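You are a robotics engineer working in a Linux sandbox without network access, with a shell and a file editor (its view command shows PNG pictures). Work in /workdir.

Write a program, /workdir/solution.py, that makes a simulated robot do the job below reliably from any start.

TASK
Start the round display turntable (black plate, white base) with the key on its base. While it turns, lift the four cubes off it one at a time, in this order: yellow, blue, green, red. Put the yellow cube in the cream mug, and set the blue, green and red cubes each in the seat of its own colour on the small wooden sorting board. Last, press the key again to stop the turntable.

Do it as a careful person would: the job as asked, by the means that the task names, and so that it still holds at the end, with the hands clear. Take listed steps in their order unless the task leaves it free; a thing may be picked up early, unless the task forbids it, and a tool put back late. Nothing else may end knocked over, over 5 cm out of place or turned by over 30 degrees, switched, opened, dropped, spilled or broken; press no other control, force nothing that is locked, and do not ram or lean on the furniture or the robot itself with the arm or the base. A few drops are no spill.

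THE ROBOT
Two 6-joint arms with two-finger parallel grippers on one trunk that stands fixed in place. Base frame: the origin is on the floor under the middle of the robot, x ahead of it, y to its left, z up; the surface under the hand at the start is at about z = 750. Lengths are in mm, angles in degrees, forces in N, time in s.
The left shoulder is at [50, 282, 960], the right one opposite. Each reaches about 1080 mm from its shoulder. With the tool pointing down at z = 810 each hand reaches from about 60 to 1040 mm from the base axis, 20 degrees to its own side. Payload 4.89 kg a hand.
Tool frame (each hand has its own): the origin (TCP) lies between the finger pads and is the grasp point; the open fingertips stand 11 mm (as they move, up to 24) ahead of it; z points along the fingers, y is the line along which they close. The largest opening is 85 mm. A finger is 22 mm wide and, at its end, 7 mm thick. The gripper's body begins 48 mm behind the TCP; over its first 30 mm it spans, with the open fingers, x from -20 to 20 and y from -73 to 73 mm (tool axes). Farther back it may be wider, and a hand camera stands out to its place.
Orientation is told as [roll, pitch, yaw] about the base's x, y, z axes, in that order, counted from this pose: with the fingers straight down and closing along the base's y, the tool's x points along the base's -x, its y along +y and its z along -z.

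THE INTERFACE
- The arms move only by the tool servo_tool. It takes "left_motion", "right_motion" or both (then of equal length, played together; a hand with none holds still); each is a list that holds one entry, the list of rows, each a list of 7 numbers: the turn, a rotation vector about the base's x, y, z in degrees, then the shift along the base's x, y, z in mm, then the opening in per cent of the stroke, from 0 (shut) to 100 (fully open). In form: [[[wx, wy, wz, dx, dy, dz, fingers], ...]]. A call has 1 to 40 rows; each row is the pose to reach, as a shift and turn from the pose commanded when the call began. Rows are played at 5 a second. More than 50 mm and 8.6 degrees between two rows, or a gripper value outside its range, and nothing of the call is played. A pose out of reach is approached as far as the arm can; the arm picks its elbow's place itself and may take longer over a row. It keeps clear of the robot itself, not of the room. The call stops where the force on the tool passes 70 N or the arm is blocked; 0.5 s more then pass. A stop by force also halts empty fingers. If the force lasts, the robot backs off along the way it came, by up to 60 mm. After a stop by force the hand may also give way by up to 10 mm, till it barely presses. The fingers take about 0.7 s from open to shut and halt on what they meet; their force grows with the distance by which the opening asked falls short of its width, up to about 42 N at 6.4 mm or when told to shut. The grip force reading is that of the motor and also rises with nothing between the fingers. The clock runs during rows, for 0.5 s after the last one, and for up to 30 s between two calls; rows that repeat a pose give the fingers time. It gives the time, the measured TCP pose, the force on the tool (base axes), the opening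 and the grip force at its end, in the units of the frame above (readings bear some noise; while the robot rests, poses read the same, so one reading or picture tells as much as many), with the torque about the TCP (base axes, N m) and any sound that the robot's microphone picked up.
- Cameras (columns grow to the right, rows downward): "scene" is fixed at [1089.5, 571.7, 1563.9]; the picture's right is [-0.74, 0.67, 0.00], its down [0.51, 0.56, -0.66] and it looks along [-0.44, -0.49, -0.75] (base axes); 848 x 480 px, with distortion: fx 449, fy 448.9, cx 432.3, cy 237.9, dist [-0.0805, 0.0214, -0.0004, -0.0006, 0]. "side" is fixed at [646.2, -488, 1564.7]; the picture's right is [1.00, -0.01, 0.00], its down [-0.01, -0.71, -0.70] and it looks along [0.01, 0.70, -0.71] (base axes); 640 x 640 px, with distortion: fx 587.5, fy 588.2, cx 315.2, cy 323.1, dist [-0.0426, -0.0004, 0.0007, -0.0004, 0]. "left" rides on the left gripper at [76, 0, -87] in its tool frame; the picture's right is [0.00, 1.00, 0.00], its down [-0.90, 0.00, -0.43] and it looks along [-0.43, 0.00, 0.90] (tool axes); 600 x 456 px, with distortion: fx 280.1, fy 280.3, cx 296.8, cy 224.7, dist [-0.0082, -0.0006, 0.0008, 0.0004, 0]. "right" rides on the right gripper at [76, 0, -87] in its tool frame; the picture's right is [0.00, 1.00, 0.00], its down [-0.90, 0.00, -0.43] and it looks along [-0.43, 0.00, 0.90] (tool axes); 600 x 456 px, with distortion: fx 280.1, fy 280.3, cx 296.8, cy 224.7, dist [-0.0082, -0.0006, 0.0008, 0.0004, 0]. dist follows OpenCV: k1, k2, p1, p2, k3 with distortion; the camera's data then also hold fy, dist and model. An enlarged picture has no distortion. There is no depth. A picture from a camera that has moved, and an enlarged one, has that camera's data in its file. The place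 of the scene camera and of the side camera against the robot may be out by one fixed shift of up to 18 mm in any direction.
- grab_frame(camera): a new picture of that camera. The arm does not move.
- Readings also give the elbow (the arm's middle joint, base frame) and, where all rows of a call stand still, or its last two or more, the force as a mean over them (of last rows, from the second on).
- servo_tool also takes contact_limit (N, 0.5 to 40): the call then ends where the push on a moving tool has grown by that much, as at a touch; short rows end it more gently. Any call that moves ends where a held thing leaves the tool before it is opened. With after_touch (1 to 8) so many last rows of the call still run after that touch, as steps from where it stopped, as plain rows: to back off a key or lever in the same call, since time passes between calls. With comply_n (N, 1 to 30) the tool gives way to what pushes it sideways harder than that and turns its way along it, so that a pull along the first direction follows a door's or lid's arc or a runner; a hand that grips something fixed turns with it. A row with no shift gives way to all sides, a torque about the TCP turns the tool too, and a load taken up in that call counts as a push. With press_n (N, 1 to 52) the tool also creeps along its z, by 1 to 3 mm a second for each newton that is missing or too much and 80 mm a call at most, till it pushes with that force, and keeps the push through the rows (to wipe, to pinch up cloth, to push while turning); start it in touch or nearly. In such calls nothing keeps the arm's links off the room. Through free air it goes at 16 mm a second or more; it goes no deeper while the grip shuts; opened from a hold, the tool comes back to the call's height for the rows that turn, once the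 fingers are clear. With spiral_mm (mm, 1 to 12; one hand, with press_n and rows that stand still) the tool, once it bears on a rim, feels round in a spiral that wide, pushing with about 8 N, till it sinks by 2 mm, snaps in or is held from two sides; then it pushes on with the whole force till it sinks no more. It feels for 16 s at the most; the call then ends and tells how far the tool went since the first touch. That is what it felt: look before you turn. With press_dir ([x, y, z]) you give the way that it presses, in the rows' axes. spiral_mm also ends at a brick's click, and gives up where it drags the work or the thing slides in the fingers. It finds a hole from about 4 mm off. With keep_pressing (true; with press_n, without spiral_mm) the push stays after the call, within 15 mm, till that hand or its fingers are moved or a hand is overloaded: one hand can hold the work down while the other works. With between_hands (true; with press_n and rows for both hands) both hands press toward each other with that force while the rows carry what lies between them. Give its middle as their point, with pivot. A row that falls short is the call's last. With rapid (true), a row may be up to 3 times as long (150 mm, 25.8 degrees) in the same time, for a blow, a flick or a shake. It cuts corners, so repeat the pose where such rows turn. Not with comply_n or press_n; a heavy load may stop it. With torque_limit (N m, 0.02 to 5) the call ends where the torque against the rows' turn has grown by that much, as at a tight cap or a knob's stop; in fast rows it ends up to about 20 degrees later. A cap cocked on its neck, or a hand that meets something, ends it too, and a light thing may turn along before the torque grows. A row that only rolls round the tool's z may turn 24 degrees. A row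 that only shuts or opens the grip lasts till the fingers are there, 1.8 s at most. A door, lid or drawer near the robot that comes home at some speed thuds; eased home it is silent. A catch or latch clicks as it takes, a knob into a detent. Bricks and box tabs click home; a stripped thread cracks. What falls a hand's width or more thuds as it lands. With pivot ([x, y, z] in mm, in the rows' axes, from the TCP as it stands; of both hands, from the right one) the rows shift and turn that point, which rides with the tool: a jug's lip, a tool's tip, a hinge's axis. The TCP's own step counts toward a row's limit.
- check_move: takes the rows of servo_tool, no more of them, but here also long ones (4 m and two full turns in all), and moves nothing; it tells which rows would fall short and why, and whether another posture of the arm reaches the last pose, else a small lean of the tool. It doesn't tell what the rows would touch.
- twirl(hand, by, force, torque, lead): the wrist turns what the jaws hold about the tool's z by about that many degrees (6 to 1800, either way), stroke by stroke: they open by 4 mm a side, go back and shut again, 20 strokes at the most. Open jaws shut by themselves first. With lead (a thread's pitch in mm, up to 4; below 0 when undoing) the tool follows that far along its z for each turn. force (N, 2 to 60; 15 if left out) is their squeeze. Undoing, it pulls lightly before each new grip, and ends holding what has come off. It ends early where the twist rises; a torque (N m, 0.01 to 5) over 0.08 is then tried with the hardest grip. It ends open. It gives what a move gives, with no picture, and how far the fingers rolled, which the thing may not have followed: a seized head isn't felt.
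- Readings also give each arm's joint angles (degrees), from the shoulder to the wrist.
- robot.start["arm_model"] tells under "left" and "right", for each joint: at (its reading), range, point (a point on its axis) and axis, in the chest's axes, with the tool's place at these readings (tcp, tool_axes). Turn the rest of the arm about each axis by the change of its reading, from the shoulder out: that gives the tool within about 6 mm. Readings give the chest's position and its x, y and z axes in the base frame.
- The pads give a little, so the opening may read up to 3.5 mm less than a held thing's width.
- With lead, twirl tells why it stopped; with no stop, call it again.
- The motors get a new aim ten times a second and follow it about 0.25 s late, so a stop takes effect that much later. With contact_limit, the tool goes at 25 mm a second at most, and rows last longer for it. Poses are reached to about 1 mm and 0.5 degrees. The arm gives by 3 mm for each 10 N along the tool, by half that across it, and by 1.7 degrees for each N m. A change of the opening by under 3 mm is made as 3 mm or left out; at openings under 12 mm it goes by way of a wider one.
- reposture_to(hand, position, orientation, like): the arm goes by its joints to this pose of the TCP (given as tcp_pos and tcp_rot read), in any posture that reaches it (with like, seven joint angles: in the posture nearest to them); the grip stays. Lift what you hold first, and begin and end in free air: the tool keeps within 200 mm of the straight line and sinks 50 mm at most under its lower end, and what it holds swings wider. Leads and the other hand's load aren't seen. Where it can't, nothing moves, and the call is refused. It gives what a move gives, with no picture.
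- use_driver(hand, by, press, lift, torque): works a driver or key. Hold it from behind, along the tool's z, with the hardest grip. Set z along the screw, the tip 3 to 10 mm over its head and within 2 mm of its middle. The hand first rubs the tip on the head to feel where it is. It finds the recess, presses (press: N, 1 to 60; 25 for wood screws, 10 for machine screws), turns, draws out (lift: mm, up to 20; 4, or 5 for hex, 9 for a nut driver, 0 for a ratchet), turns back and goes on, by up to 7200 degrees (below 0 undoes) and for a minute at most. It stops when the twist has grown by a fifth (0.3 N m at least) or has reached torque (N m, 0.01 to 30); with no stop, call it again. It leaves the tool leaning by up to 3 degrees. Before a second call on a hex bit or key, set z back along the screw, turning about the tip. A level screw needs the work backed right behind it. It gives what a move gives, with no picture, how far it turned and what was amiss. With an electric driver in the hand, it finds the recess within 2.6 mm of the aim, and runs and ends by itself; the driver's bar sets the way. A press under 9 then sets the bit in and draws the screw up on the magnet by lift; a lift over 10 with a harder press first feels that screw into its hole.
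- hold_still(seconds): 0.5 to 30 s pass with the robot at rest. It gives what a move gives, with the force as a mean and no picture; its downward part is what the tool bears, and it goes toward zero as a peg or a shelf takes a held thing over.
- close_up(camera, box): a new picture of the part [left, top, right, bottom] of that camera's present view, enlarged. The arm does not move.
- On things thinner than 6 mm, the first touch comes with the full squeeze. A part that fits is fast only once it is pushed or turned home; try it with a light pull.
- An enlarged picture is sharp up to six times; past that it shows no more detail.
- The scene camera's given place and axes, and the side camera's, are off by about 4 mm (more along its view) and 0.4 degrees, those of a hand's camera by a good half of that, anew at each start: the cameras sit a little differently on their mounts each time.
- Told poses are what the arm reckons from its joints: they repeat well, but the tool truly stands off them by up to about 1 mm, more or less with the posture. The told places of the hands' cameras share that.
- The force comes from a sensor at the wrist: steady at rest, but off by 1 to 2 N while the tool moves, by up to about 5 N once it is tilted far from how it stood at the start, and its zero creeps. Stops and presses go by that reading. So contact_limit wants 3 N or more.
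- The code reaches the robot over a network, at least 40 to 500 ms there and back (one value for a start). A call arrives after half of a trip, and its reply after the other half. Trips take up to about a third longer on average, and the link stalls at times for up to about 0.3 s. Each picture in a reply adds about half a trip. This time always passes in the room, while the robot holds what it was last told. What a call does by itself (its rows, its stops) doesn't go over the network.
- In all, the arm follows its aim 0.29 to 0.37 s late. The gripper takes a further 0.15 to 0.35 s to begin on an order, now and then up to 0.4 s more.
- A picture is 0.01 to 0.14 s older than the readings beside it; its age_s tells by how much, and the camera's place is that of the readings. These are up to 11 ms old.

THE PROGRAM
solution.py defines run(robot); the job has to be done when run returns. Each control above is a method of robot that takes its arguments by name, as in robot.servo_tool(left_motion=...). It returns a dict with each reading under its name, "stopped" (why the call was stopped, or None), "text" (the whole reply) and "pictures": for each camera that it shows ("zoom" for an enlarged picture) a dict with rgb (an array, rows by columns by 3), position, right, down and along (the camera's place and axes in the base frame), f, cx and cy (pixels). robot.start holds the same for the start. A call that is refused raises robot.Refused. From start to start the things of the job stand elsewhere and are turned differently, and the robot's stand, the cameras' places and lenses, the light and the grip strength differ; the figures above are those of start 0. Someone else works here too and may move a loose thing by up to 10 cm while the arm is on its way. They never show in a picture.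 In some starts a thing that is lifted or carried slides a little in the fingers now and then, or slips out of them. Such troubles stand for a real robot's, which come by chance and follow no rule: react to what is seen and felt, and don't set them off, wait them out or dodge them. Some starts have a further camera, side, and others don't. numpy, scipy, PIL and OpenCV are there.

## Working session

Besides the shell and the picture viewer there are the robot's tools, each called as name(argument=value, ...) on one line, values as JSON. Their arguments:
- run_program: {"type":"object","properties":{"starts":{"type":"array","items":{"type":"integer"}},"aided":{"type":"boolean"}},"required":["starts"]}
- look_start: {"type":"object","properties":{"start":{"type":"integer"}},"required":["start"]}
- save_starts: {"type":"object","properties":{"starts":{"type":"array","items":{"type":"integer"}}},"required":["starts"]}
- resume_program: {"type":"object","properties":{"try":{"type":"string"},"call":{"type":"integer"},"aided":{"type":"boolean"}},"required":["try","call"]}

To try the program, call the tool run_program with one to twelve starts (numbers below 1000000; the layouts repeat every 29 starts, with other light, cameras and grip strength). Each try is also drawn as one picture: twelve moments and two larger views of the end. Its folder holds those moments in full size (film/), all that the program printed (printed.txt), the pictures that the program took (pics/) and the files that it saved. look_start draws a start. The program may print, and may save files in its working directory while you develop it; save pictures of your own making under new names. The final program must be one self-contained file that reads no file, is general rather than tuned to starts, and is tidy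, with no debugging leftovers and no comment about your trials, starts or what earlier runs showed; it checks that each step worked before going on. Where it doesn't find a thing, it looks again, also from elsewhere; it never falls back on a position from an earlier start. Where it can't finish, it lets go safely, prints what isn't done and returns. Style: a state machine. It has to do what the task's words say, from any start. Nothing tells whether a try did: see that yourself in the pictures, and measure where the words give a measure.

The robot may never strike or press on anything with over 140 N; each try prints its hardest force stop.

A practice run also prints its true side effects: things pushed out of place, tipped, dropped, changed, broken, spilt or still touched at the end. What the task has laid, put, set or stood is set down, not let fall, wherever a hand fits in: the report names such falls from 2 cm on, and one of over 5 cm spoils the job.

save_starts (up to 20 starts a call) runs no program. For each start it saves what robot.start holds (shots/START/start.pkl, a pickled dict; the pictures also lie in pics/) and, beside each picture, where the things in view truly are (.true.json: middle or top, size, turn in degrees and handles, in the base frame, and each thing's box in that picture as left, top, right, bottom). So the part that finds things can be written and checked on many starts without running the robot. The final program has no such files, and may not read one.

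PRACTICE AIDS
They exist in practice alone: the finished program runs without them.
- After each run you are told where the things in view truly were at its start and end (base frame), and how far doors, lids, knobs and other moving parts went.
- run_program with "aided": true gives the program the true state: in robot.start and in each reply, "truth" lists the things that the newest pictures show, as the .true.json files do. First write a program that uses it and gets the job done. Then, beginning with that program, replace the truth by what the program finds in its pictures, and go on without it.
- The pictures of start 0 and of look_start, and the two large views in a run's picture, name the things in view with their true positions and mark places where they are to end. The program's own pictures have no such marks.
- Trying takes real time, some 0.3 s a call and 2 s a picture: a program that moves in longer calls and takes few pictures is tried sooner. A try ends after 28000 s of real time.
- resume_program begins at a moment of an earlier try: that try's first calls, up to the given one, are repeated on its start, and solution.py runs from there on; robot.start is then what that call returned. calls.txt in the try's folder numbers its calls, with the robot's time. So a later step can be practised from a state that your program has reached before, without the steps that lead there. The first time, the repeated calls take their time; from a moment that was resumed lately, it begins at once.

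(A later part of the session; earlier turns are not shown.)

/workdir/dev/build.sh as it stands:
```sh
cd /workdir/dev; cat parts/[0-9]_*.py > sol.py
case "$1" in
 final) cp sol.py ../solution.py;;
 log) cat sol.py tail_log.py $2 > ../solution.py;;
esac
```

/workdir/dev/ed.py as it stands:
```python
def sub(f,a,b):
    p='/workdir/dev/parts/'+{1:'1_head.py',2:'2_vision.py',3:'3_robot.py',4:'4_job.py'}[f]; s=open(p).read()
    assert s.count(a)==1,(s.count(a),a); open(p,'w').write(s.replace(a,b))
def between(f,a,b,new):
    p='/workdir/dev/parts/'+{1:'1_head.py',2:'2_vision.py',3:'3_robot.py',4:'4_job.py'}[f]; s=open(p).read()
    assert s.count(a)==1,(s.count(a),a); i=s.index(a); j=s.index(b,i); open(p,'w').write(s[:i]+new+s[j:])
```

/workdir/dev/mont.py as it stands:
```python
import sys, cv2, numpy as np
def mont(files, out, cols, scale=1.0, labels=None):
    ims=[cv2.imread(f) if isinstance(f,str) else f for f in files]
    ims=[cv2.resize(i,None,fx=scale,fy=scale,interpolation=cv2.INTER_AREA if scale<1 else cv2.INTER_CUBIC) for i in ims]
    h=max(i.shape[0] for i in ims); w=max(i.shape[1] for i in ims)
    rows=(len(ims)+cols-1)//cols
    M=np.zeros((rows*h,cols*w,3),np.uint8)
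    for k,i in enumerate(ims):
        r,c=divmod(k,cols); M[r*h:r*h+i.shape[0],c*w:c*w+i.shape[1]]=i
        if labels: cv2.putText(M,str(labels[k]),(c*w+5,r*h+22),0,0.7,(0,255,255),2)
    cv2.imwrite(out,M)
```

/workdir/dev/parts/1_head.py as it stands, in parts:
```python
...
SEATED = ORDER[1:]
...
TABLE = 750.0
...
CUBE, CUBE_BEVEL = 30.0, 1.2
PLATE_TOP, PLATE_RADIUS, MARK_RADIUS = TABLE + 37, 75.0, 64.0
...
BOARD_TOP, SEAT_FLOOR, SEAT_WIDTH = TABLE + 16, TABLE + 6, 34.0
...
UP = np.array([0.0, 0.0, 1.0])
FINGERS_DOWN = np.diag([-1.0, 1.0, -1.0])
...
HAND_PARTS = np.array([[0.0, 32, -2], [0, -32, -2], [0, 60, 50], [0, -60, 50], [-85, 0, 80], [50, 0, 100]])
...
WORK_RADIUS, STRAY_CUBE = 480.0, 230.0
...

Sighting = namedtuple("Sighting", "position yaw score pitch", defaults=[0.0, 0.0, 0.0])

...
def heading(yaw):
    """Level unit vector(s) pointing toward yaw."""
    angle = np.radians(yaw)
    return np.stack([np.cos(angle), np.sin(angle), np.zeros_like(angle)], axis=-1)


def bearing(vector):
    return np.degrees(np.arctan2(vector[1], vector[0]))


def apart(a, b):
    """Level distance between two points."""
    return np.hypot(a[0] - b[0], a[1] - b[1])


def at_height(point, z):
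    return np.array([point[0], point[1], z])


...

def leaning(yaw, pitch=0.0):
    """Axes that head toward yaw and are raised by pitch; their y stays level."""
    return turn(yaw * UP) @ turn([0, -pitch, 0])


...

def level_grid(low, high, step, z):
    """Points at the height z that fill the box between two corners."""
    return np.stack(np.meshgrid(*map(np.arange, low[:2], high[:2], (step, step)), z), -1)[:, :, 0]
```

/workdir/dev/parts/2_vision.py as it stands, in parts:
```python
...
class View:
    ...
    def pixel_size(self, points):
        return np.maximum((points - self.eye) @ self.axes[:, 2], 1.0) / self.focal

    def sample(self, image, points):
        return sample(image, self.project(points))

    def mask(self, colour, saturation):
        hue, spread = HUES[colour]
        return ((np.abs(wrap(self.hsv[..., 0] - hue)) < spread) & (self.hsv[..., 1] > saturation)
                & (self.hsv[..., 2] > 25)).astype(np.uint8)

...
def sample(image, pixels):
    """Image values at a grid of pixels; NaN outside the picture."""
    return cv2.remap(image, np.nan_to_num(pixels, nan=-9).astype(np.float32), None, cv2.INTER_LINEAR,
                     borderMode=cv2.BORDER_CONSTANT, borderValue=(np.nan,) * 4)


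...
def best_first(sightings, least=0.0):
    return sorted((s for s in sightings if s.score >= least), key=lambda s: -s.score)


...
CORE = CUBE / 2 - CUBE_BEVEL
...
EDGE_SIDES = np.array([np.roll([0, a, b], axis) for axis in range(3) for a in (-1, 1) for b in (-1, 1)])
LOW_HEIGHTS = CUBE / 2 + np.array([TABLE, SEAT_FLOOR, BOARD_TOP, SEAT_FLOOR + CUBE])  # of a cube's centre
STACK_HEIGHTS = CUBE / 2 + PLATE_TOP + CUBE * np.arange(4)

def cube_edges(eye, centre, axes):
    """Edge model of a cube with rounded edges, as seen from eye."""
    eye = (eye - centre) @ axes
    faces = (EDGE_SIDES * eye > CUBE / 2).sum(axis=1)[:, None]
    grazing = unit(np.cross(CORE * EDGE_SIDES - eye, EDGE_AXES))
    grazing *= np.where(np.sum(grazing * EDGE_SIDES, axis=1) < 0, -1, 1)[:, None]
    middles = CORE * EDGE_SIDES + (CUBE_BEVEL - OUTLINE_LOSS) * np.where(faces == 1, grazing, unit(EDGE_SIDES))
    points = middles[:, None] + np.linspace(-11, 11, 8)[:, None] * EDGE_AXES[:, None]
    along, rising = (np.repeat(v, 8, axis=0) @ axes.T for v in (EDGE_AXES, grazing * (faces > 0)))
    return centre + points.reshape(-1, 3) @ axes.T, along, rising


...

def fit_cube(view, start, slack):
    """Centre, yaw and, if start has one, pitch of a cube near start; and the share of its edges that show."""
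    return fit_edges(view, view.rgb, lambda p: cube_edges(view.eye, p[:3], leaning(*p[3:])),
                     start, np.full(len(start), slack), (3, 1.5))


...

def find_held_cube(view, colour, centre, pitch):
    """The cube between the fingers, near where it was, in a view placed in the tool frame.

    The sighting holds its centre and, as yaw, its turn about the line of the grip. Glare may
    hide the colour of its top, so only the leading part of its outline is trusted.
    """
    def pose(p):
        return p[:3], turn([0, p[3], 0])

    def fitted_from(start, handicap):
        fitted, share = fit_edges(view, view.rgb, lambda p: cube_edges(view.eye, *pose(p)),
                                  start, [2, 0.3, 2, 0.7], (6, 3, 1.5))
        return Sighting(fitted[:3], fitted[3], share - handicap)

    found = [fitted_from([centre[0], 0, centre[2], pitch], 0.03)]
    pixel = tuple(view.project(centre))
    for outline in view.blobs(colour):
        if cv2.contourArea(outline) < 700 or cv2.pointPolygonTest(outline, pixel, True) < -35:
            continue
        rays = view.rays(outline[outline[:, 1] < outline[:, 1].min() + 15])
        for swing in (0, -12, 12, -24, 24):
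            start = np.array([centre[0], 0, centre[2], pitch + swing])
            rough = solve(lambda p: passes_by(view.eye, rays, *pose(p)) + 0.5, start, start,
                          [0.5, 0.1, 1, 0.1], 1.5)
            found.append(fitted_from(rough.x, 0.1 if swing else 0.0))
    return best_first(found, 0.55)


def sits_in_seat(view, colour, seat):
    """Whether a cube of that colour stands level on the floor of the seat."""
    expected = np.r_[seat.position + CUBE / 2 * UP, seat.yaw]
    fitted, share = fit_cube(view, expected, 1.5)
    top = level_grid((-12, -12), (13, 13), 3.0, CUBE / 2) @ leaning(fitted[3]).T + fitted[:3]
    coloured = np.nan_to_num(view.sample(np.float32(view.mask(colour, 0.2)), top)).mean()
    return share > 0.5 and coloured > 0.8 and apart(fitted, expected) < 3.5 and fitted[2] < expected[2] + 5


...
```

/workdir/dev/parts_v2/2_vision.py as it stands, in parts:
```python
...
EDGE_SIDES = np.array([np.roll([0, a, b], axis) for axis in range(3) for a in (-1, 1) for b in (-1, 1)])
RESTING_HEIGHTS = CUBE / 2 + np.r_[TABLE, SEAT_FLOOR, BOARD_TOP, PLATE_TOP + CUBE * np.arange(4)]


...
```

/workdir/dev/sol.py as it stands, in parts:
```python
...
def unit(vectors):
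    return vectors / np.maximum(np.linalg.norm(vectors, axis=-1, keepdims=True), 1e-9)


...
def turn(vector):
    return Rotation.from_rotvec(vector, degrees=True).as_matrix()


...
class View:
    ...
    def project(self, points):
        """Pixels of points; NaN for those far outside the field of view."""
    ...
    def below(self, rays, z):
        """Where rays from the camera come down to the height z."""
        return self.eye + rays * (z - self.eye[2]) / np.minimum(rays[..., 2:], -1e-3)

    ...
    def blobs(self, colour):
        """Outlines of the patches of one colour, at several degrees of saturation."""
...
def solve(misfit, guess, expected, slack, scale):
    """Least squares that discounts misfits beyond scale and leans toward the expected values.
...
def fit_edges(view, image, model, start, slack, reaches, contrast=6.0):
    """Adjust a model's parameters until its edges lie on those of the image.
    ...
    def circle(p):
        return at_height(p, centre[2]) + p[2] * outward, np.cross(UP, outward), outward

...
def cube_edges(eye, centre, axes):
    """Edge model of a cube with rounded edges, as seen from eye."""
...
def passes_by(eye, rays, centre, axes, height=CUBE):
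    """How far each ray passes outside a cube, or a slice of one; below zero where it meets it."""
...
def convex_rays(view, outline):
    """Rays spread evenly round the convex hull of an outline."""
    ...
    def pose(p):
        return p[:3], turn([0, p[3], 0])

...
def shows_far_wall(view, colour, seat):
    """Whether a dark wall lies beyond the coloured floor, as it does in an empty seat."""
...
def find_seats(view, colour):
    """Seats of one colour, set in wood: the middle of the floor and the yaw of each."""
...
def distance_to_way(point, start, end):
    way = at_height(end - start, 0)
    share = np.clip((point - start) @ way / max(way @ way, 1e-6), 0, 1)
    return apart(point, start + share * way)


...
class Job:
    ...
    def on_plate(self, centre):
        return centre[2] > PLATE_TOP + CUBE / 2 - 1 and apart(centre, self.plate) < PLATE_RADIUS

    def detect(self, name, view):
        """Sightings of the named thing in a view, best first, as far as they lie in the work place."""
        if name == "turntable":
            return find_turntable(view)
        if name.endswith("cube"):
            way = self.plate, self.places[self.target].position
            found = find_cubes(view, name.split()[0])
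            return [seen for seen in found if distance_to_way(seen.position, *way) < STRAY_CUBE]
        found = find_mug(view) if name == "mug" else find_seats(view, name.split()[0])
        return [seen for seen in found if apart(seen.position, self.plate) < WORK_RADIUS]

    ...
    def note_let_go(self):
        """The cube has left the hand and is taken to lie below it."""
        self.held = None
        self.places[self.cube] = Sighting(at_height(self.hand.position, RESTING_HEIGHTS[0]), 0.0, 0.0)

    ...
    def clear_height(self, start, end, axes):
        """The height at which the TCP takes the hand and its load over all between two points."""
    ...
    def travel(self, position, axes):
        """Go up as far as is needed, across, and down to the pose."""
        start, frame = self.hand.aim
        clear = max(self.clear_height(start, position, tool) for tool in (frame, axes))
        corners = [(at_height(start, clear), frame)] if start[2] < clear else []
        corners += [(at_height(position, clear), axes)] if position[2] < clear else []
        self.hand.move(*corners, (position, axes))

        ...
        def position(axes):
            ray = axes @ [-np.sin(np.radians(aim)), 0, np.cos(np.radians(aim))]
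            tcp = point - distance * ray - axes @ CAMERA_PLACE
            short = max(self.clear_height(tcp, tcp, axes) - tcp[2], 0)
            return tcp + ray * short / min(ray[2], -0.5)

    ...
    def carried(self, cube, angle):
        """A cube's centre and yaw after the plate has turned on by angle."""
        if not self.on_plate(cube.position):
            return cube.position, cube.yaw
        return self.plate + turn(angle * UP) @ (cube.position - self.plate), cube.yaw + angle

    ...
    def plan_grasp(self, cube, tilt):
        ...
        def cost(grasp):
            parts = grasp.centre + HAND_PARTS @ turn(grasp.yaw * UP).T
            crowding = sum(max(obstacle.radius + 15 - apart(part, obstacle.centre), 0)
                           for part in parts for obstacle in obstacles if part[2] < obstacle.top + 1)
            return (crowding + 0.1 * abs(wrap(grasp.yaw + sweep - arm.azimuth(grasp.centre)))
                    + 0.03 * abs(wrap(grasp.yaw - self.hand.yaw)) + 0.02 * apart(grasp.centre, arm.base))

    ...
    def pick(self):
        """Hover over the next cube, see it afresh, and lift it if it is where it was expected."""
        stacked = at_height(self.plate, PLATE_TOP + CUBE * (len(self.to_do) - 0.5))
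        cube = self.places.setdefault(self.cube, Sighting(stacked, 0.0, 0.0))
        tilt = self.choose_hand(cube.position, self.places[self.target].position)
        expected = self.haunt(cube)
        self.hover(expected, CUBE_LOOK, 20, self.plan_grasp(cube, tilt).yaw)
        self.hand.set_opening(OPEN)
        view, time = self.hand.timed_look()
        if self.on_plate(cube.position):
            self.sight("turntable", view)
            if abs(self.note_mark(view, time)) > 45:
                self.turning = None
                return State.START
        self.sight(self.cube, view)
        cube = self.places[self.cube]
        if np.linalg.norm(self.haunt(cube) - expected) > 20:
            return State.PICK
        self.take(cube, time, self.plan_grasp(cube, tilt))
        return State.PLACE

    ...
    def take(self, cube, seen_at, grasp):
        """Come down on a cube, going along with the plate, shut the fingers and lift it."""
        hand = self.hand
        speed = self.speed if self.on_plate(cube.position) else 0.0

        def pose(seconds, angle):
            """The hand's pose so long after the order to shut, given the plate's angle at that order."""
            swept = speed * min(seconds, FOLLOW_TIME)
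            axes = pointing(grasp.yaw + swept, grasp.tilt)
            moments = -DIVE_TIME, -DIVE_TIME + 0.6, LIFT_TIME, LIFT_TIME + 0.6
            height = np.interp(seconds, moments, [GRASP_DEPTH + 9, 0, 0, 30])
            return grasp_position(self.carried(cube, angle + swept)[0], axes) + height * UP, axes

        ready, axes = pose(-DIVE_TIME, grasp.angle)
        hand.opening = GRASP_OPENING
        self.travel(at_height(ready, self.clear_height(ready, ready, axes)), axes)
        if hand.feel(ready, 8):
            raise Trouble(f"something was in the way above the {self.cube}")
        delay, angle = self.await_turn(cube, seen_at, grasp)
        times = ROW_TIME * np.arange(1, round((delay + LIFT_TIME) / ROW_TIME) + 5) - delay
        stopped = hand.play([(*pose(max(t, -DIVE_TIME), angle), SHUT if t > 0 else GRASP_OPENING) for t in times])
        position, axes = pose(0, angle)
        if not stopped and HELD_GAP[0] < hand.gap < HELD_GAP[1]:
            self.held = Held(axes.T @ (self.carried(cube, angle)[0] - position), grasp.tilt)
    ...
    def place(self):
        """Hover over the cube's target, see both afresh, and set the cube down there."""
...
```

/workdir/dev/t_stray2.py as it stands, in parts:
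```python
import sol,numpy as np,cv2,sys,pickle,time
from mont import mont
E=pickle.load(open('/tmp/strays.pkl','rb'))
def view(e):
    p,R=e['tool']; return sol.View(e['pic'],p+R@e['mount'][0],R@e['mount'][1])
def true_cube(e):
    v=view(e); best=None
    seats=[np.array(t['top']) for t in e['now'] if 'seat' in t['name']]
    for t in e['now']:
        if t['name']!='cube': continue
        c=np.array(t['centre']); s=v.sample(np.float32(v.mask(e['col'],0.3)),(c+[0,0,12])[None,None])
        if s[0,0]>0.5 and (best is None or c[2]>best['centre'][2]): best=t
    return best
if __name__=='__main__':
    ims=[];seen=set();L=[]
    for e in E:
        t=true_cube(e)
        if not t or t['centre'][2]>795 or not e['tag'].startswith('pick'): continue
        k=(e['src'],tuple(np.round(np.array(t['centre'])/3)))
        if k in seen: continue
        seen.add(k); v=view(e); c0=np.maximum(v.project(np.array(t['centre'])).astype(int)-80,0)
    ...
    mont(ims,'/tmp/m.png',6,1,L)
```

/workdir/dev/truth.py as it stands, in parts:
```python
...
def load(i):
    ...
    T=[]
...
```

View /tmp/m.png

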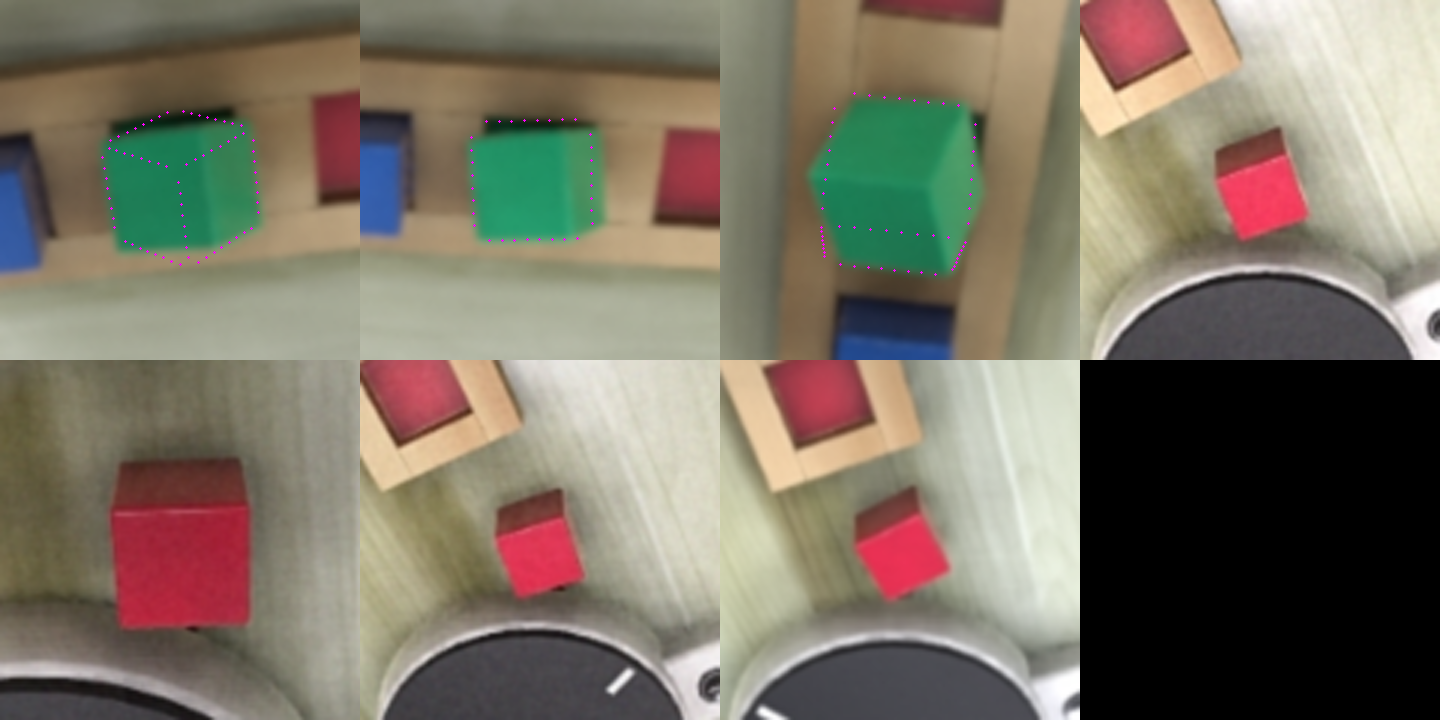

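```bash
cd /workdir/dev; cat > t_stray5.py <<'E'
from t_stray2 import *
from sol import *
TURNS=Rotation.from_euler('ZYX',[(y,p,0) for y in range(0,360,30) for p in (30,)],degrees=True).as_rotvec(degrees=True)
def lean(view,outline,z=780):
    rays=convex_rays(view,outline); c=view.below(unit(rays.mean(0)),z); R=[]
    for t in TURNS:
        A=turn(t); pose=lambda p:(p[:3],turn(p[3:])@A)
        s=np.r_[c,0,0,0]
        r=solve(lambda p:passes_by(view.eye,rays,*pose(p)),s,s,[5,5,0.3,10,10,10],1.0)
        f,share=fit_edges(view,view.rgb,lambda p:cube_edges(view.eye,*pose(p)),r.x,[3,3,1,3,3,3],(4,2,1.5))
        R.append((share,r.cost,*pose(f)))
    return sorted(R,key=lambda r:-r[0])
ims=[]
for e in E:
    t=true_cube(e)
    if not t: continue
    v=view(e); c=np.array(t['centre'])
    if any(e['file'].endswith(s) for s in ('6/pics/274_right.png','6/pics/282_right.png','9/pics/183_right.png','6/pics/285_right.png')):
        print([(s.position.round(),round(s.score,2),shows_far_wall(v,'red',s)) for s in find_seats(v,'red')])
    if not 20<t['tilt']<70: continue
    c0=np.maximum(v.project(c).astype(int)-60,0)
    im=cv2.resize(np.uint8(v.rgb[...,::-1][c0[1]:c0[1]+120,c0[0]:c0[0]+120]),None,fx=3,fy=3,interpolation=cv2.INTER_CUBIC)
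    R=[];t0=time.time()
    for o in v.blobs(e['col']):
        if cv2.pointPolygonTest(o,tuple(v.project(c)),False)<0: continue
        R+=lean(v,o)
    R.sort(key=lambda r:-r[0])
    print(e['file'][-14:],t['tilt'],round(time.time()-t0,1),[(round(s,2),round(k),(p-c).round(1).tolist(),np.degrees(np.arcsin(np.sort(np.abs(A[2])))).round().tolist()) for s,k,p,A in R[:2]])
    pts,_,r=sol.cube_edges(v.eye,*R[0][2:])
    for p in (v.project(pts[r.any(axis=1)])-c0+0.5)*3: cv2.circle(im,tuple(p.astype(int)),1,(255,0,255),-1)
    ims.append(im)
mont(ims,'/tmp/m.png',5,0.8)
E
python t_stray5.py
```

```text
s/117_left.png 33 2.6 [(np.float64(1.0), 6, [1.3, -0.8, -1.0], [20.0, 23.0, 59.0]), (np.float64(1.0), 4, [1.3, -0.8, -1.1], [20.0, 23.0, 59.0])]
s/120_left.png 33 2.0 [(np.float64(0.88), 7, [0.2, -0.1, 0.2], [20.0, 23.0, 58.0]), (np.float64(0.88), 6, [0.0, 0.1, 0.3], [20.0, 22.0, 59.0])]
s/132_left.png 32 1.7 [(np.float64(0.86), 5, [-0.3, 0.8, -0.4], [19.0, 22.0, 61.0]), (np.float64(0.86), 5, [0.2, 0.3, -1.0], [21.0, 21.0, 60.0])]
s/144_left.png 31 2.1 [(np.float64(0.88), 9, [-0.2, 0.8, -0.2], [19.0, 23.0, 59.0]), (np.float64(0.88), 8, [-0.5, 1.1, 0.3], [20.0, 22.0, 60.0])]
s/155_left.png 31 1.9 [(np.float64(0.98), 22, [0.5, -0.4, -2.0], [22.0, 22.0, 58.0]), (np.float64(0.98), 6, [0.5, -0.3, -1.9], [22.0, 22.0, 58.0])]
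s/166_left.png 31 2.1 [(np.float64(0.92), 8, [-0.8, -0.0, 0.4], [18.0, 23.0, 60.0]), (np.float64(0.92), 8, [-0.7, -0.0, 0.4], [18.0, 23.0, 60.0])]
s/177_left.png 31 2.0 [(np.float64(0.88), 9, [0.3, -0.4, -0.9], [20.0, 23.0, 58.0]), (np.float64(0.86), 10, [0.3, -0.4, -0.9], [20.0, 23.0, 58.0])]
s/189_left.png 30 2.1 [(np.float64(0.96), 22, [0.1, -0.6, -0.8], [19.0, 24.0, 59.0]), (np.float64(0.94), 7, [-0.3, -0.2, -0.5], [20.0, 22.0, 60.0])]
s/193_left.png 30 2.2 [(np.float64(1.0), 12, [-0.5, -0.6, -1.2], [22.0, 22.0, 58.0]), (np.float64(1.0), 9, [-0.5, -0.6, -1.2], [22.0, 22.0, 58.0])]
[(array([ 506., -301.,  756.]), np.float64(1.0), np.True_), (array([ 557., -229.,  756.]), np.float64(0.75), np.True_), (array([ 557., -229.,  756.]), np.float64(0.75), np.True_)]
[(array([ 506., -300.,  756.]), np.float64(1.0), np.True_), (array([ 553., -230.,  756.]), np.float64(0.95), np.False_), (array([ 555., -228.,  756.]), np.float64(0.78), np.True_)]
[(array([ 506., -300.,  756.]), np.float64(1.0), np.True_), (array([ 557., -229.,  756.]), np.float64(0.78), np.True_), (array([ 557., -229.,  756.]), np.float64(0.78), np.True_)]
[(array([ 667., -140.,  756.]), np.float64(1.0), np.True_), (array([ 667., -140.,  756.]), np.float64(1.0), np.True_), (array([716., -78., 756.]), np.float64(0.78), np.True_), (array([713., -81., 756.]), np.float64(0.7), np.False_)]
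```

View /tmp/m.png

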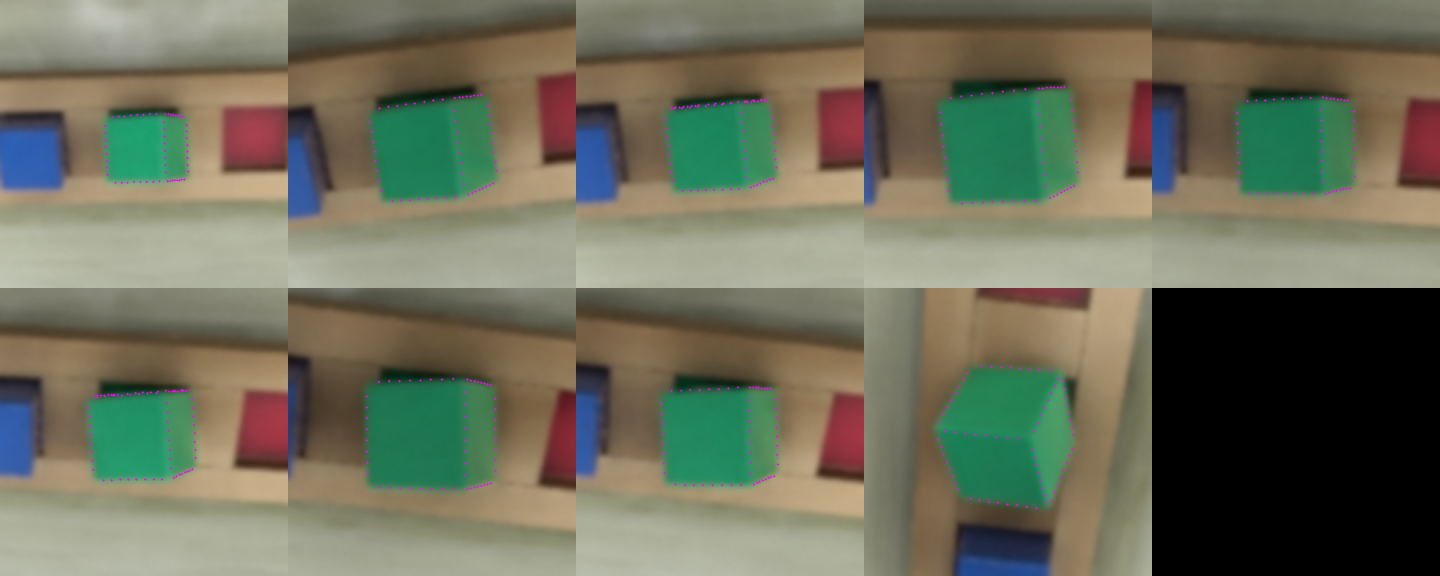

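```bash
cd /workdir/dev; python - <<'E'
from ed import *
sub(1,'Sighting = namedtuple("Sighting", "position yaw score pitch", defaults=[0.0, 0.0, 0.0])','''# lean is the turn, about the base's x and y, by which a thing is off the upright.
Sighting = namedtuple("Sighting", "position yaw score lean", defaults=[0.0, 0.0, (0.0, 0.0)])''')
between(1,'def leaning(','def level_grid','''def standing(yaw, lean_x=0.0, lean_y=0.0):
    """Axes of a thing that is turned by yaw and then leant over."""
    return turn([lean_x, lean_y, 0]) @ turn(yaw * UP)


def pointing(yaw, tilt=0.0):
    """Tool axes with the fingers leaning by tilt toward yaw and closing along a level line."""
    return standing(yaw) @ turn([0, -tilt, 0]) @ FINGERS_DOWN


''')
between(2,'LOW_HEIGHTS =','\n\ndef cube_edges','RESTING_HEIGHTS = CUBE / 2 + np.r_[TABLE, SEAT_FLOOR, BOARD_TOP, PLATE_TOP + CUBE * np.arange(4)]\n')
between(2,'def fit_cube(','def find_held_cube','''def fit_cube(view, start, slack, reaches=(3, 1.5)):
    """Centre, yaw and, if start has one, lean of a cube near start; also the share of its edges that show."""
    return fit_edges(view, view.rgb, lambda p: cube_edges(view.eye, p[:3], standing(*p[3:])),
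                     start, np.full(len(start), slack), reaches)


def cube_from_outline(view, rays, guess, height):
    """The upright cube of which an outline shows the top slice of the given height."""
    rise = (CUBE - height) / 2 * UP

    def stray(p):
        return passes_by(view.eye, rays, p[:3] + rise, standing(p[3]), height)

    starts = [np.r_[guess - rise, yaw] for yaw in (0, 30, 60)]
    rough = min((solve(stray, start, start, 30, 1.5) for start in starts), key=lambda fit: fit.cost)
    fitted, share = fit_cube(view, rough.x, 3.0)
    on_outline = np.abs(stray(fitted)) < 0.7 + 1.3 * view.pixel_size(fitted[:3])
    return Sighting(fitted[:3], fitted[3], (share + on_outline.mean()) / 2)


def cube_within_outline(view, colour, rays, z):
    """The upright cube at about the height z whose top best fills a part of a larger outline."""
    patch = view.below(rays, z + CUBE / 2)
    grid = level_grid(patch.min(axis=0) - 8, patch.max(axis=0) + 8, 1.0, z + CUBE / 2)
    flat = np.nan_to_num(view.sample(view.rgb, grid))
    slope = np.linalg.norm(np.dstack(np.gradient(flat, axis=(0, 1))), axis=2)
    edges = slope / np.hypot(slope, 6)
    plain = np.nan_to_num(view.sample(np.float32(view.mask(colour, 0.42)), grid)) - edges

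    def votes(yaw):
        beyond = np.abs(level_grid((-24, -24), (25, 25), 1.0, 0.0) @ standing(yaw)).max(axis=2) - CORE
        return sum(cv2.filter2D(image, -1, kernel / kernel.sum(), borderType=cv2.BORDER_CONSTANT)
                   for image, kernel in ((edges, np.exp(-beyond ** 2)), (plain, 1.0 * (beyond < -2))))

    tally = np.array([votes(yaw) for yaw in range(0, 90, 5)])
    turned, row, column = np.unravel_index(tally.argmax(), tally.shape)
    fitted, share = fit_cube(view, [*grid[row, column, :2], z, 5 * turned], 3.0)
    return Sighting(fitted[:3], fitted[3], share - 0.1 if tally.max() > 1.1 else 0.0)


def leaning_cubes(view, rays, guess):
    """Cubes near guess that lean and fill an outline."""
    def stray(p):
        return passes_by(view.eye, rays, p[:3], standing(*p[3:]))

    starts = [np.r_[guess, yaw, 30 * heading(yaw)[:2]] for yaw in np.arange(0.0, 360.0, 30.0)]
    roughs = [solve(stray, start, start, [5, 5, 0.3, 10, 10, 10], 1.0) for start in starts]
    for rough in sorted(roughs, key=lambda fit: fit.cost)[:5]:
        fitted, share = fit_cube(view, rough.x, 1.5, (4, 2, 1.5))
        if 12 < np.hypot(*fitted[4:]) < 50 and rough.cost < 25:
            yield Sighting(fitted[:3], fitted[3], share - 0.15, fitted[4:])


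def find_cubes(view, colour, may_rest):
    """Cubes of one colour at places for which may_rest holds: the centre, yaw and lean of each.

    A cube's sides may mirror what it stands on, so that only its top shows the colour; an empty seat
    looks much like such a top. On the board a cube may merge with a seat's floor, or lean into it.
    """
    def places_along(ray):
        return [place for place in (view.below(ray, z) for z in RESTING_HEIGHTS) if may_rest(place)]

    def settled(cubes):
        for cube in cubes:
            places = places_along(cube.position - view.eye)
            misses = [abs(place[2] - cube.position[2]) for place in places]
            if min(misses, default=np.inf) < 12 + (np.linalg.norm(cube.position - view.eye) / 100) ** 2:
                yield cube._replace(position=places[np.argmin(misses)])

    seats = find_seats(view, colour) if colour in SEATED else []
    seats = [seat for seat in seats if shows_far_wall(view, colour, seat)]
    found = []
    for outline in view.blobs(colour):
        rays = convex_rays(view, outline)
        ray = unit(rays.mean(axis=0))
        distance = 0.6 * CUBE / np.linalg.norm(rays - ray, axis=1).mean()
        sizes = [np.linalg.norm(place - view.eye) / distance for place in places_along(ray)]
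        rival = max((seat.score for seat in seats if apart(view.below(ray, BOARD_TOP), seat.position) < 10),
                    default=0.0)
        if rival > 0.85 or not any(0.7 < size < 2.2 for size in sizes):
            continue
        guess, on_board = view.eye + distance * ray, view.below(ray, BOARD_TOP + CUBE / 2)
        cubes = [*settled(cube_from_outline(view, rays, guess, height) for height in (CUBE, 0.0))]
        if may_rest(on_board) and view.pixel_size(on_board) < 1.6 and not best_first(cubes, 0.85):
            cubes += settled(cube_within_outline(view, colour, rays, z) for z in RESTING_HEIGHTS[[0, 2]])
            cubes += [] if best_first(cubes, 0.8) else settled(leaning_cubes(view, rays, on_board))
        found += best_first(cubes, rival)
    return best_first(found, 0.55)


''')
sub(2,'leaning(fitted[3]).T','standing(fitted[3]).T')
sub(4,'''            way = self.plate, self.places[self.target].position
            found = find_cubes(view, name.split()[0])
            return [seen for seen in found if distance_to_way(seen.position, *way) < STRAY_CUBE]
''','''            return find_cubes(view, self.colour, self.may_rest)
''')
sub(4,'''    def detect(self''','''    def may_rest(self, centre):
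        """Whether the present cube can lie there: on the plate, or lower down and not far off its way."""
        if centre[2] > PLATE_TOP:
            return self.on_plate(centre)
        return distance_to_way(centre, self.plate, self.places[self.target].position) < STRAY_CUBE

    def detect(self''')
sub(4,'''            axes = pointing(grasp.yaw + swept, grasp.tilt)
''','''            axes = lean @ pointing(grasp.yaw + swept, grasp.tilt)
''')
sub(4,'''axes) + height * UP, axes
''','''axes) + height * lean[:, 2], axes
''')
sub(4,'''        speed = self.speed if self.on_plate(cube.position) else 0.0

''','''        speed = self.speed if self.on_plate(cube.position) else 0.0
        lean = standing(0, *cube.lean)

''')
sub(4,'self.travel(at_height(ready, self.clear_height(ready, ready, axes)), axes)','self.travel(at_height(ready, max(self.clear_height(ready, ready, axes), ready[2] + 15)), axes)')
sub(4,'grasp.centre + HAND_PARTS @ turn(grasp.yaw * UP).T','grasp.centre + HAND_PARTS @ standing(grasp.yaw).T')
sub(4,'self.plate + turn(angle * UP) @','self.plate + standing(angle) @')
sub(4,'Sighting(at_height(self.hand.position, RESTING_HEIGHTS[0]), 0.0, 0.0)','Sighting(at_height(self.hand.position, RESTING_HEIGHTS[0]))')
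sub(4,'Sighting(stacked, 0.0, 0.0)','Sighting(stacked)')
E
sh build.sh; cat > t_stray3.py <<'E'
from t_stray2 import *
import truth
def may(e):
    T=truth.load(e['src']%29)[1]
    A=e['now']+T
    pl=np.array(next(t for t in A if t['name']=='turntable plate')['centre'])
    tg=np.array(next(t for t in A if t['name'].startswith(e['col']+' seat') or e['col']=='yellow' and t['name']=='cocoa mug').get('top'))
    return lambda p: sol.apart(p,pl)<75 if p[2]>787 else sol.distance_to_way(p,pl,tg)<230
if __name__=='__main__':
  ok=n=0;T=[]
  for e in E:
    t=true_cube(e)
    v=view(e); t0=time.process_time(); f=sol.find_cubes(v,e['col'],may(e)); T.append(time.process_time()-t0)
    if not t: print('no cube',e['file'][14:],f[:1]); continue
    c=np.array(t['centre']); good=lambda f: bool(f) and np.linalg.norm(f[0].position-c)<(4 if e['tag'][0]=='p' else 14)
    n+=1; ok+=good(f)
    if not good(f) or (20<t['tilt']<70) or np.any(f[0].lean) or f[0].score<0.7 or '-v' in sys.argv: print(e['file'][14:],e['tag'],t['centre'],t['yaw'],t['tilt'],[((s.position-c).round(1).tolist(),round(s.yaw),np.round(s.lean).tolist(),round(float(s.score),2)) for s in f[:2]])
  print(n,ok,np.percentile(T,[50,90,100]))
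E
python t_stray3.py
```

```text
014_start14/pics/117_left.png search:green [471.0, -16.0, 780.0] -125.0 33 [([-0.3, -0.6, 1.0], 228, [-4.0, -26.0], 0.62), ([-0.3, -0.5, 1.0], 318, [-3.0, -26.0], 0.62)]
014_start14/pics/120_left.png pick:green [471.0, -16.0, 780.0] -125.0 33 [([-0.2, 0.4, 1.0], 319, [1.0, -31.0], 0.72), ([-0.2, 0.4, 1.0], 319, [1.0, -31.0], 0.72)]
014_start14/pics/132_left.png pick:green [471.0, -17.0, 780.0] -123.0 32 [([-0.6, -0.2, 1.0], 132, [-33.0, 0.0], 0.67), ([-0.5, -0.3, 1.0], 221, [-34.0, -0.0], 0.64)]
014_start14/pics/144_left.png pick:green [471.0, -17.0, 780.0] -120.0 31 [([-0.8, 1.3, 1.0], 235, [4.0, -30.0], 0.72), ([-0.8, 1.3, 1.0], 325, [4.0, -30.0], 0.72)]
014_start14/pics/155_left.png pick:green [471.0, -17.0, 780.0] -120.0 31 [([-0.4, -7.7, -15.0], 50, [0.0, 0.0], 0.8), ([-6.3, 2.8, 1.0], 49, [0.0, 0.0], 0.73)]
014_start14/pics/166_left.png pick:green [471.0, -17.0, 780.0] -118.0 31 [([-1.0, 0.1, 1.0], 326, [3.0, -29.0], 0.75), ([-1.0, 0.1, 1.0], 326, [2.0, -29.0], 0.75)]
014_start14/pics/177_left.png pick:green [471.0, -17.0, 780.0] -118.0 31 [([-6.7, 1.8, 1.0], 52, [0.0, 0.0], 0.73)]
014_start14/pics/189_left.png pick:green [471.0, -17.0, 780.0] -117.0 30 [([-1.0, 0.2, 1.0], 328, [4.0, -29.0], 0.77), ([1.1, -8.1, -15.0], 52, [0.0, 0.0], 0.74)]
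014_start14/pics/193_left.png pick:green [471.0, -17.0, 780.0] -117.0 30 [([-0.2, 0.9, 1.0], 42, [0.0, 0.0], 0.63)]
014_start14/pics/240_left.png search:red [525.0, 32.0, 781.0] 45.0 0 [([5.1, -3.6, -16.0], 45, [0.0, 0.0], 0.94), ([3.3, -2.2, -10.0], 45, [0.0, 0.0], 0.88)]
014_start21/pics/154_left.png search:blue [554.0, -166.0, 781.0] -43.0 0 []Traceback (most recent call last):
  File "/workdir/dev/t_stray3.py", line 13, in <module>
    v=view(e); t0=time.process_time(); f=sol.find_cubes(v,e['col'],may(e)); T.append(time.process_time()-t0)
                                                                   ~~~^^^
  File "/workdir/dev/t_stray3.py", line 7, in may
    tg=np.array(next(t for t in A if t['name'].startswith(e['col']+' seat') or e['col']=='yellow' and t['name']=='cocoa mug').get('top'))
                ~~~~^^^^^^^^^^^^^^^^^^^^^^^^^^^^^^^^^^^^^^^^^^^^^^^^^^^^^^^^^^^^^^^^^^^^^^^^^^^^^^^^^^^^^^^^^^^^^^^^^^^^^^^^^
StopIteration
```

```bash
cd /workdir/dev; python - <<'E'
from ed import *
between(2,'    starts = [np.r_[guess, yaw, 30 * heading','\n\ndef find_cubes','''    for yaw in np.arange(0.0, 360.0, 30.0):
        start = np.r_[guess, yaw, 30 * heading(yaw)[:2]]
        rough = solve(stray, start, start, [5, 5, 0.3, 10, 10, 10], 1.0)
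        fitted, share = fit_cube(view, rough.x, 1.5, (4, 2, 1.5))
        axes = standing(*fitted[3:]).T
        side, _, top = axes[np.argsort(np.abs(axes[:, 2]))]
        lean = np.degrees(np.arccos(abs(top[2]))) * unit(np.cross(UP, top * top[2]))
        if np.linalg.norm(lean) > 12 and rough.cost < 25:
            yield Sighting(fitted[:3], bearing(side @ turn(lean)), share - 0.1, lean[:2])
''')
sub(2,'share - 0.1 if tally.max()','share - 0.12 if tally.max()')
sub(2,'cubes += [] if best_first(cubes, 0.8) else settled(','cubes += settled(')
E
sh build.sh; sed -i "s/tg=np.array(next(t for t in A if \(.*\)).get('top'))/tg=np.array(next((t for t in A if \1),{'top':pl}).get('top'))/" t_stray3.py; python t_stray3.py
```

```text
014_start14/pics/117_left.png search:green [471.0, -16.0, 780.0] -125.0 33 [([-0.3, -0.5, 1.0], 48, [-3.0, -26.0], 0.67), ([-0.2, -0.5, 1.0], 48, [-3.0, -26.0], 0.67)]
014_start14/pics/120_left.png pick:green [471.0, -16.0, 780.0] -125.0 33 [([-0.2, 0.4, 1.0], 49, [1.0, -31.0], 0.78), ([-0.2, 0.4, 1.0], 49, [1.0, -31.0], 0.78)]
014_start14/pics/132_left.png pick:green [471.0, -17.0, 780.0] -123.0 32 [([-0.6, -0.2, 1.0], 42, [-34.0, 1.0], 0.72), ([-0.6, -0.2, 1.0], -138, [-33.0, 0.0], 0.72)]
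014_start14/pics/144_left.png pick:green [471.0, -17.0, 780.0] -120.0 31 [([-0.8, 1.3, 1.0], -125, [4.0, -30.0], 0.78), ([-0.8, 1.3, 1.0], 55, [4.0, -30.0], 0.78)]
014_start14/pics/155_left.png pick:green [471.0, -17.0, 780.0] -120.0 31 [([-0.4, -7.7, -15.0], 50, [0.0, 0.0], 0.8), ([-6.3, 2.8, 1.0], 49, [0.0, 0.0], 0.73)]
014_start14/pics/166_left.png pick:green [471.0, -17.0, 780.0] -118.0 31 [([-1.0, 0.1, 1.0], 56, [3.0, -29.0], 0.8), ([-1.0, 0.1, 1.0], 57, [3.0, -29.0], 0.8)]
014_start14/pics/177_left.png pick:green [471.0, -17.0, 780.0] -118.0 31 [([-6.7, 1.8, 1.0], 52, [0.0, 0.0], 0.73), ([-1.3, 0.7, 1.0], -34, [7.0, -27.0], 0.72)]
014_start14/pics/189_left.png pick:green [471.0, -17.0, 780.0] -117.0 30 [([-1.0, 0.2, 1.0], 58, [4.0, -29.0], 0.82), ([-1.0, 0.2, 1.0], 58, [3.0, -29.0], 0.75)]
014_start14/pics/193_left.png pick:green [471.0, -17.0, 780.0] -117.0 30 [([-0.2, 0.9, 1.0], 42, [0.0, 0.0], 0.63)]
014_start14/pics/240_left.png search:red [525.0, 32.0, 781.0] 45.0 0 [([5.1, -3.6, -16.0], 45, [0.0, 0.0], 0.94), ([3.3, -2.2, -10.0], 45, [0.0, 0.0], 0.86)]
014_start21/pics/154_left.png search:blue [554.0, -166.0, 781.0] -43.0 0 []
014_start6/pics/144_right.png search:green [482.0, -321.0, 781.0] -46.0 0 [([-0.3, 0.0, 0.0], 42, [0.0, 0.0], 0.69), ([-0.3, 0.1, 0.0], 42, [0.0, 0.0], 0.67)]
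014_start6/pics/166_right.png search:green [482.0, -321.0, 781.0] -46.0 0 [([0.5, -0.5, 0.0], 42, [0.0, 0.0], 0.67), ([0.5, -0.4, 0.0], 43, [0.0, 0.0], 0.67)]
014_start6/pics/210_left.png search:green [482.0, -321.0, 781.0] -46.0 0 [([-3.9, -3.9, 0.0], 56, [0.0, 0.0], 0.55)]
014_start6/pics/217_left.png search:green [482.0, -321.0, 781.0] -46.0 0 []
014_start6/pics/223_left.png search:green [482.0, -321.0, 781.0] -46.0 0 [([2.6, -6.2, -16.0], 43, [0.0, 0.0], 0.69)]
014_start6/pics/231_right.png search:green [482.0, -321.0, 781.0] -46.0 0 [([2.0, -1.0, 0.0], -42, [21.0, -33.0], 0.65), ([-0.2, -0.1, 0.0], 42, [0.0, 0.0], 0.64)]
no cube 014_start6/pics/288_right.png []
no cube 014_start6/pics/292_right.png []
158 152 [3.52645104 5.69759822 7.26276533]
```

```bash
cd /workdir/dev; cat > /tmp/d.py <<'E'
import sys; sys.path.insert(0,'/workdir/dev')
from t_stray3 import *
from sol import *
for e in E:
    if not e['file'].endswith(('14/pics/193_left.png','14/pics/155_left.png','14/pics/117_left.png','21/pics/154_left.png','6/pics/217_left.png')): continue
    v=view(e); c=np.array(true_cube(e)['centre']); print(e['file'][-20:],v.pixel_size(c),[(s.position.round(),round(s.score,2),shows_far_wall(v,e['col'],s)) for s in find_seats(v,e['col'])])
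    for o in v.blobs(e['col']):
        if cv2.pointPolygonTest(o,tuple(v.project(c)),False)<0: continue
        rays=convex_rays(v,o); g=v.below(unit(rays.mean(0)),781)
        print('  ',[((s.position-c).round().tolist(),round(float(s.score),2)) for s in best_first(leaning_cubes(v,rays,g))[:4]], [round(cube_within_outline(v,e['col'],rays,z).score,2) for z in (765,781)])
E
python /tmp/d.py
```

```text
14/pics/117_left.png 1.1264336111905744 [(array([475., -19., 756.]), np.float64(0.75), np.False_), (array([475., -19., 756.]), np.float64(0.75), np.False_)]
   [([-1.0, -3.0, -1.0], 0.65), ([-2.0, -4.0, -0.0], 0.62), ([-2.0, -4.0, -0.0], 0.59), ([-2.0, -4.0, 0.0], 0.59)] [np.float64(0.46), np.float64(0.43)]
   [([0.0, -1.0, -1.0], 0.67), ([0.0, -1.0, -2.0], 0.67), ([0.0, -1.0, -1.0], 0.67), ([0.0, -1.0, -2.0], 0.67)] [np.float64(0.34), np.float64(0.31)]
14/pics/155_left.png 0.7899841556726308 []
   [([-3.0, -4.0, -0.0], 0.59), ([-2.0, -4.0, 0.0], 0.59), ([-2.0, -4.0, -0.0], 0.59), ([-2.0, -3.0, -0.0], 0.59)] [np.float64(0.45), np.float64(0.24)]
   [([-1.0, 1.0, 1.0], 0.65), ([-1.0, -1.0, 2.0], 0.65), ([-0.0, 1.0, 0.0], 0.65), ([-0.0, 1.0, 0.0], 0.65)] [np.float64(0.45), np.float64(0.24)]
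14/pics/193_left.png 0.7231101124612767 []
   [([1.0, 0.0, 5.0], 0.29), ([1.0, 1.0, 4.0], 0.23), ([-0.0, -1.0, 3.0], 0.23), ([1.0, 0.0, 4.0], 0.22)] [np.float64(0.15), np.float64(0.11)]
   [([0.0, 0.0, 1.0], 0.53), ([0.0, 1.0, 2.0], 0.51), ([1.0, 1.0, 3.0], 0.46), ([0.0, -1.0, 3.0], 0.36)] [np.float64(0.13), np.float64(0.06)]
21/pics/154_left.png 1.8672442452157796 []
   [] [np.float64(0.83), np.float64(0.85)]
   [] [np.float64(0.83), np.float64(0.85)]
t6/pics/217_left.png 1.7428153191756202 []
   [] [np.float64(0.73), np.float64(0.8)]
   [] [np.float64(0.74), np.float64(0.81)]
```

```bash
cd /workdir/dev; cat > /tmp/d.py <<'E'
import sys; sys.path.insert(0,'/workdir/dev')
from t_stray3 import *
from sol import *
for e in E:
    if not e['file'].endswith(('14/pics/193_left.png',)): continue
    v=view(e); c=np.array(true_cube(e)['centre'])
    for o in v.blobs(e['col']):
        if cv2.pointPolygonTest(o,tuple(v.project(c)),False)<0: continue
        rays=convex_rays(v,o); guess=v.below(unit(rays.mean(0)),781)
        for yaw in np.arange(0.0, 360.0, 30.0):
            start = np.r_[guess, yaw, 30 * heading(yaw)[:2]]
            rough = solve(lambda p:passes_by(v.eye, rays, p[:3], standing(*p[3:])), start, start, [5, 5, 0.3, 10, 10, 10], 1.0)
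            f,s=fit_cube(v, rough.x, 1.5, (4, 2, 1.5)); f2,s2=fit_cube(v, rough.x, 3, (4, 2, 1.5))
            print(yaw,rough.nfev,round(rough.cost),rough.x.round(),f.round(),round(s,2),round(s2,2))
E
python /tmp/d.py
```

```text
0.0 20 33 [471. -17. 781.  -4.  56. -11.] [471. -16. 783.  -5.  53. -11.] 0.28 0.32
30.0 14 13 [470. -15. 781.  48.  -3.  -2.] [471. -14. 781.  48.  -6.  -5.] 0.24 0.88
60.0 20 14 [470. -15. 781.  48.  -3.  -1.] [471. -14. 782.  50.  -2.  -4.] 0.18 0.89
90.0 20 29 [468. -15. 781. 114. -12.  31.] [467. -14. 783. 114. -11.  31.] 0.26 0.29
120.0 20 13 [469. -16. 781. 137. -32.  25.] [472. -17. 784. 135. -34.  26.] 0.32 0.99
150.0 20 13 [468. -16. 781. 137. -32.  24.] [472. -16. 784. 136. -33.  25.] 0.33 0.99
180.0 19 33 [471. -17. 781. 170. -33.  -0.] [470. -17. 781. 170. -36.  -0.] 0.25 0.29
210.0 20 14 [470. -15. 781. 228.  -4.  -3.] [468. -14. 782. 226.  -5.  -5.] 0.24 0.88
240.0 16 13 [470. -15. 781. 228.  -3.  -2.] [471. -13. 783. 229.  -1.  -6.] 0.22 0.88
270.0 20 30 [468. -15. 781. 294.  24. -50.] [466. -15. 782. 294.  25. -52.] 0.26 0.32
300.0 20 13 [468. -16. 781. 320.  35. -35.] [471. -18. 783. 320.  32. -35.] 0.33 1.0
330.0 20 13 [468. -16. 781. 320.  35. -35.] [472. -17. 785. 321.  29. -34.] 0.39 0.99
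0.0 20 17 [471. -18. 781.  30.  41. -12.] [471. -17. 781.  30.  43.  -9.] 0.43 0.4
30.0 15 15 [471. -15. 781.  39.  14.   0.] [471. -16. 782.  37.  15.   0.] 0.38 0.42
60.0 20 22 [471. -17. 781.  70.  17.  36.] [471. -16. 781.  70.  17.  37.] 0.32 0.33
90.0 20 10 [471. -17. 780.  63.  44.  58.] [471. -17. 781.  68.  42.  57.] 0.62 1.0
120.0 14 15 [470. -17. 781. 133. -23.  44.] [470. -16. 782. 133. -21.  47.] 0.38 0.38
150.0 15 16 [471. -17. 782. 134. -35.  32.] [471. -18. 783. 133. -34.  33.] 0.46 0.46
180.0 19 17 [471. -18. 781. 185. -48. -39.] [471. -17. 783. 186. -46. -38.] 0.42 0.44
210.0 20 8 [471. -17. 781. 231.  -3. -17.] [472. -16. 783. 235.  -2. -21.] 0.56 0.96
240.0 11 8 [471. -17. 780. 232.  -3. -18.] [471. -16. 782. 236.  -0. -22.] 0.61 1.0
270.0 9 23 [470. -16. 781. 264.   8. -47.] [470. -17. 781. 263.  11. -48.] 0.33 0.33
300.0 10 15 [470. -17. 781. 303.  33. -27.] [470. -16. 782. 300.  33. -26.] 0.36 0.39
330.0 13 16 [471. -17. 781. 317.  28. -31.] [471. -17. 783. 314.  28. -30.] 0.45 0.46
```

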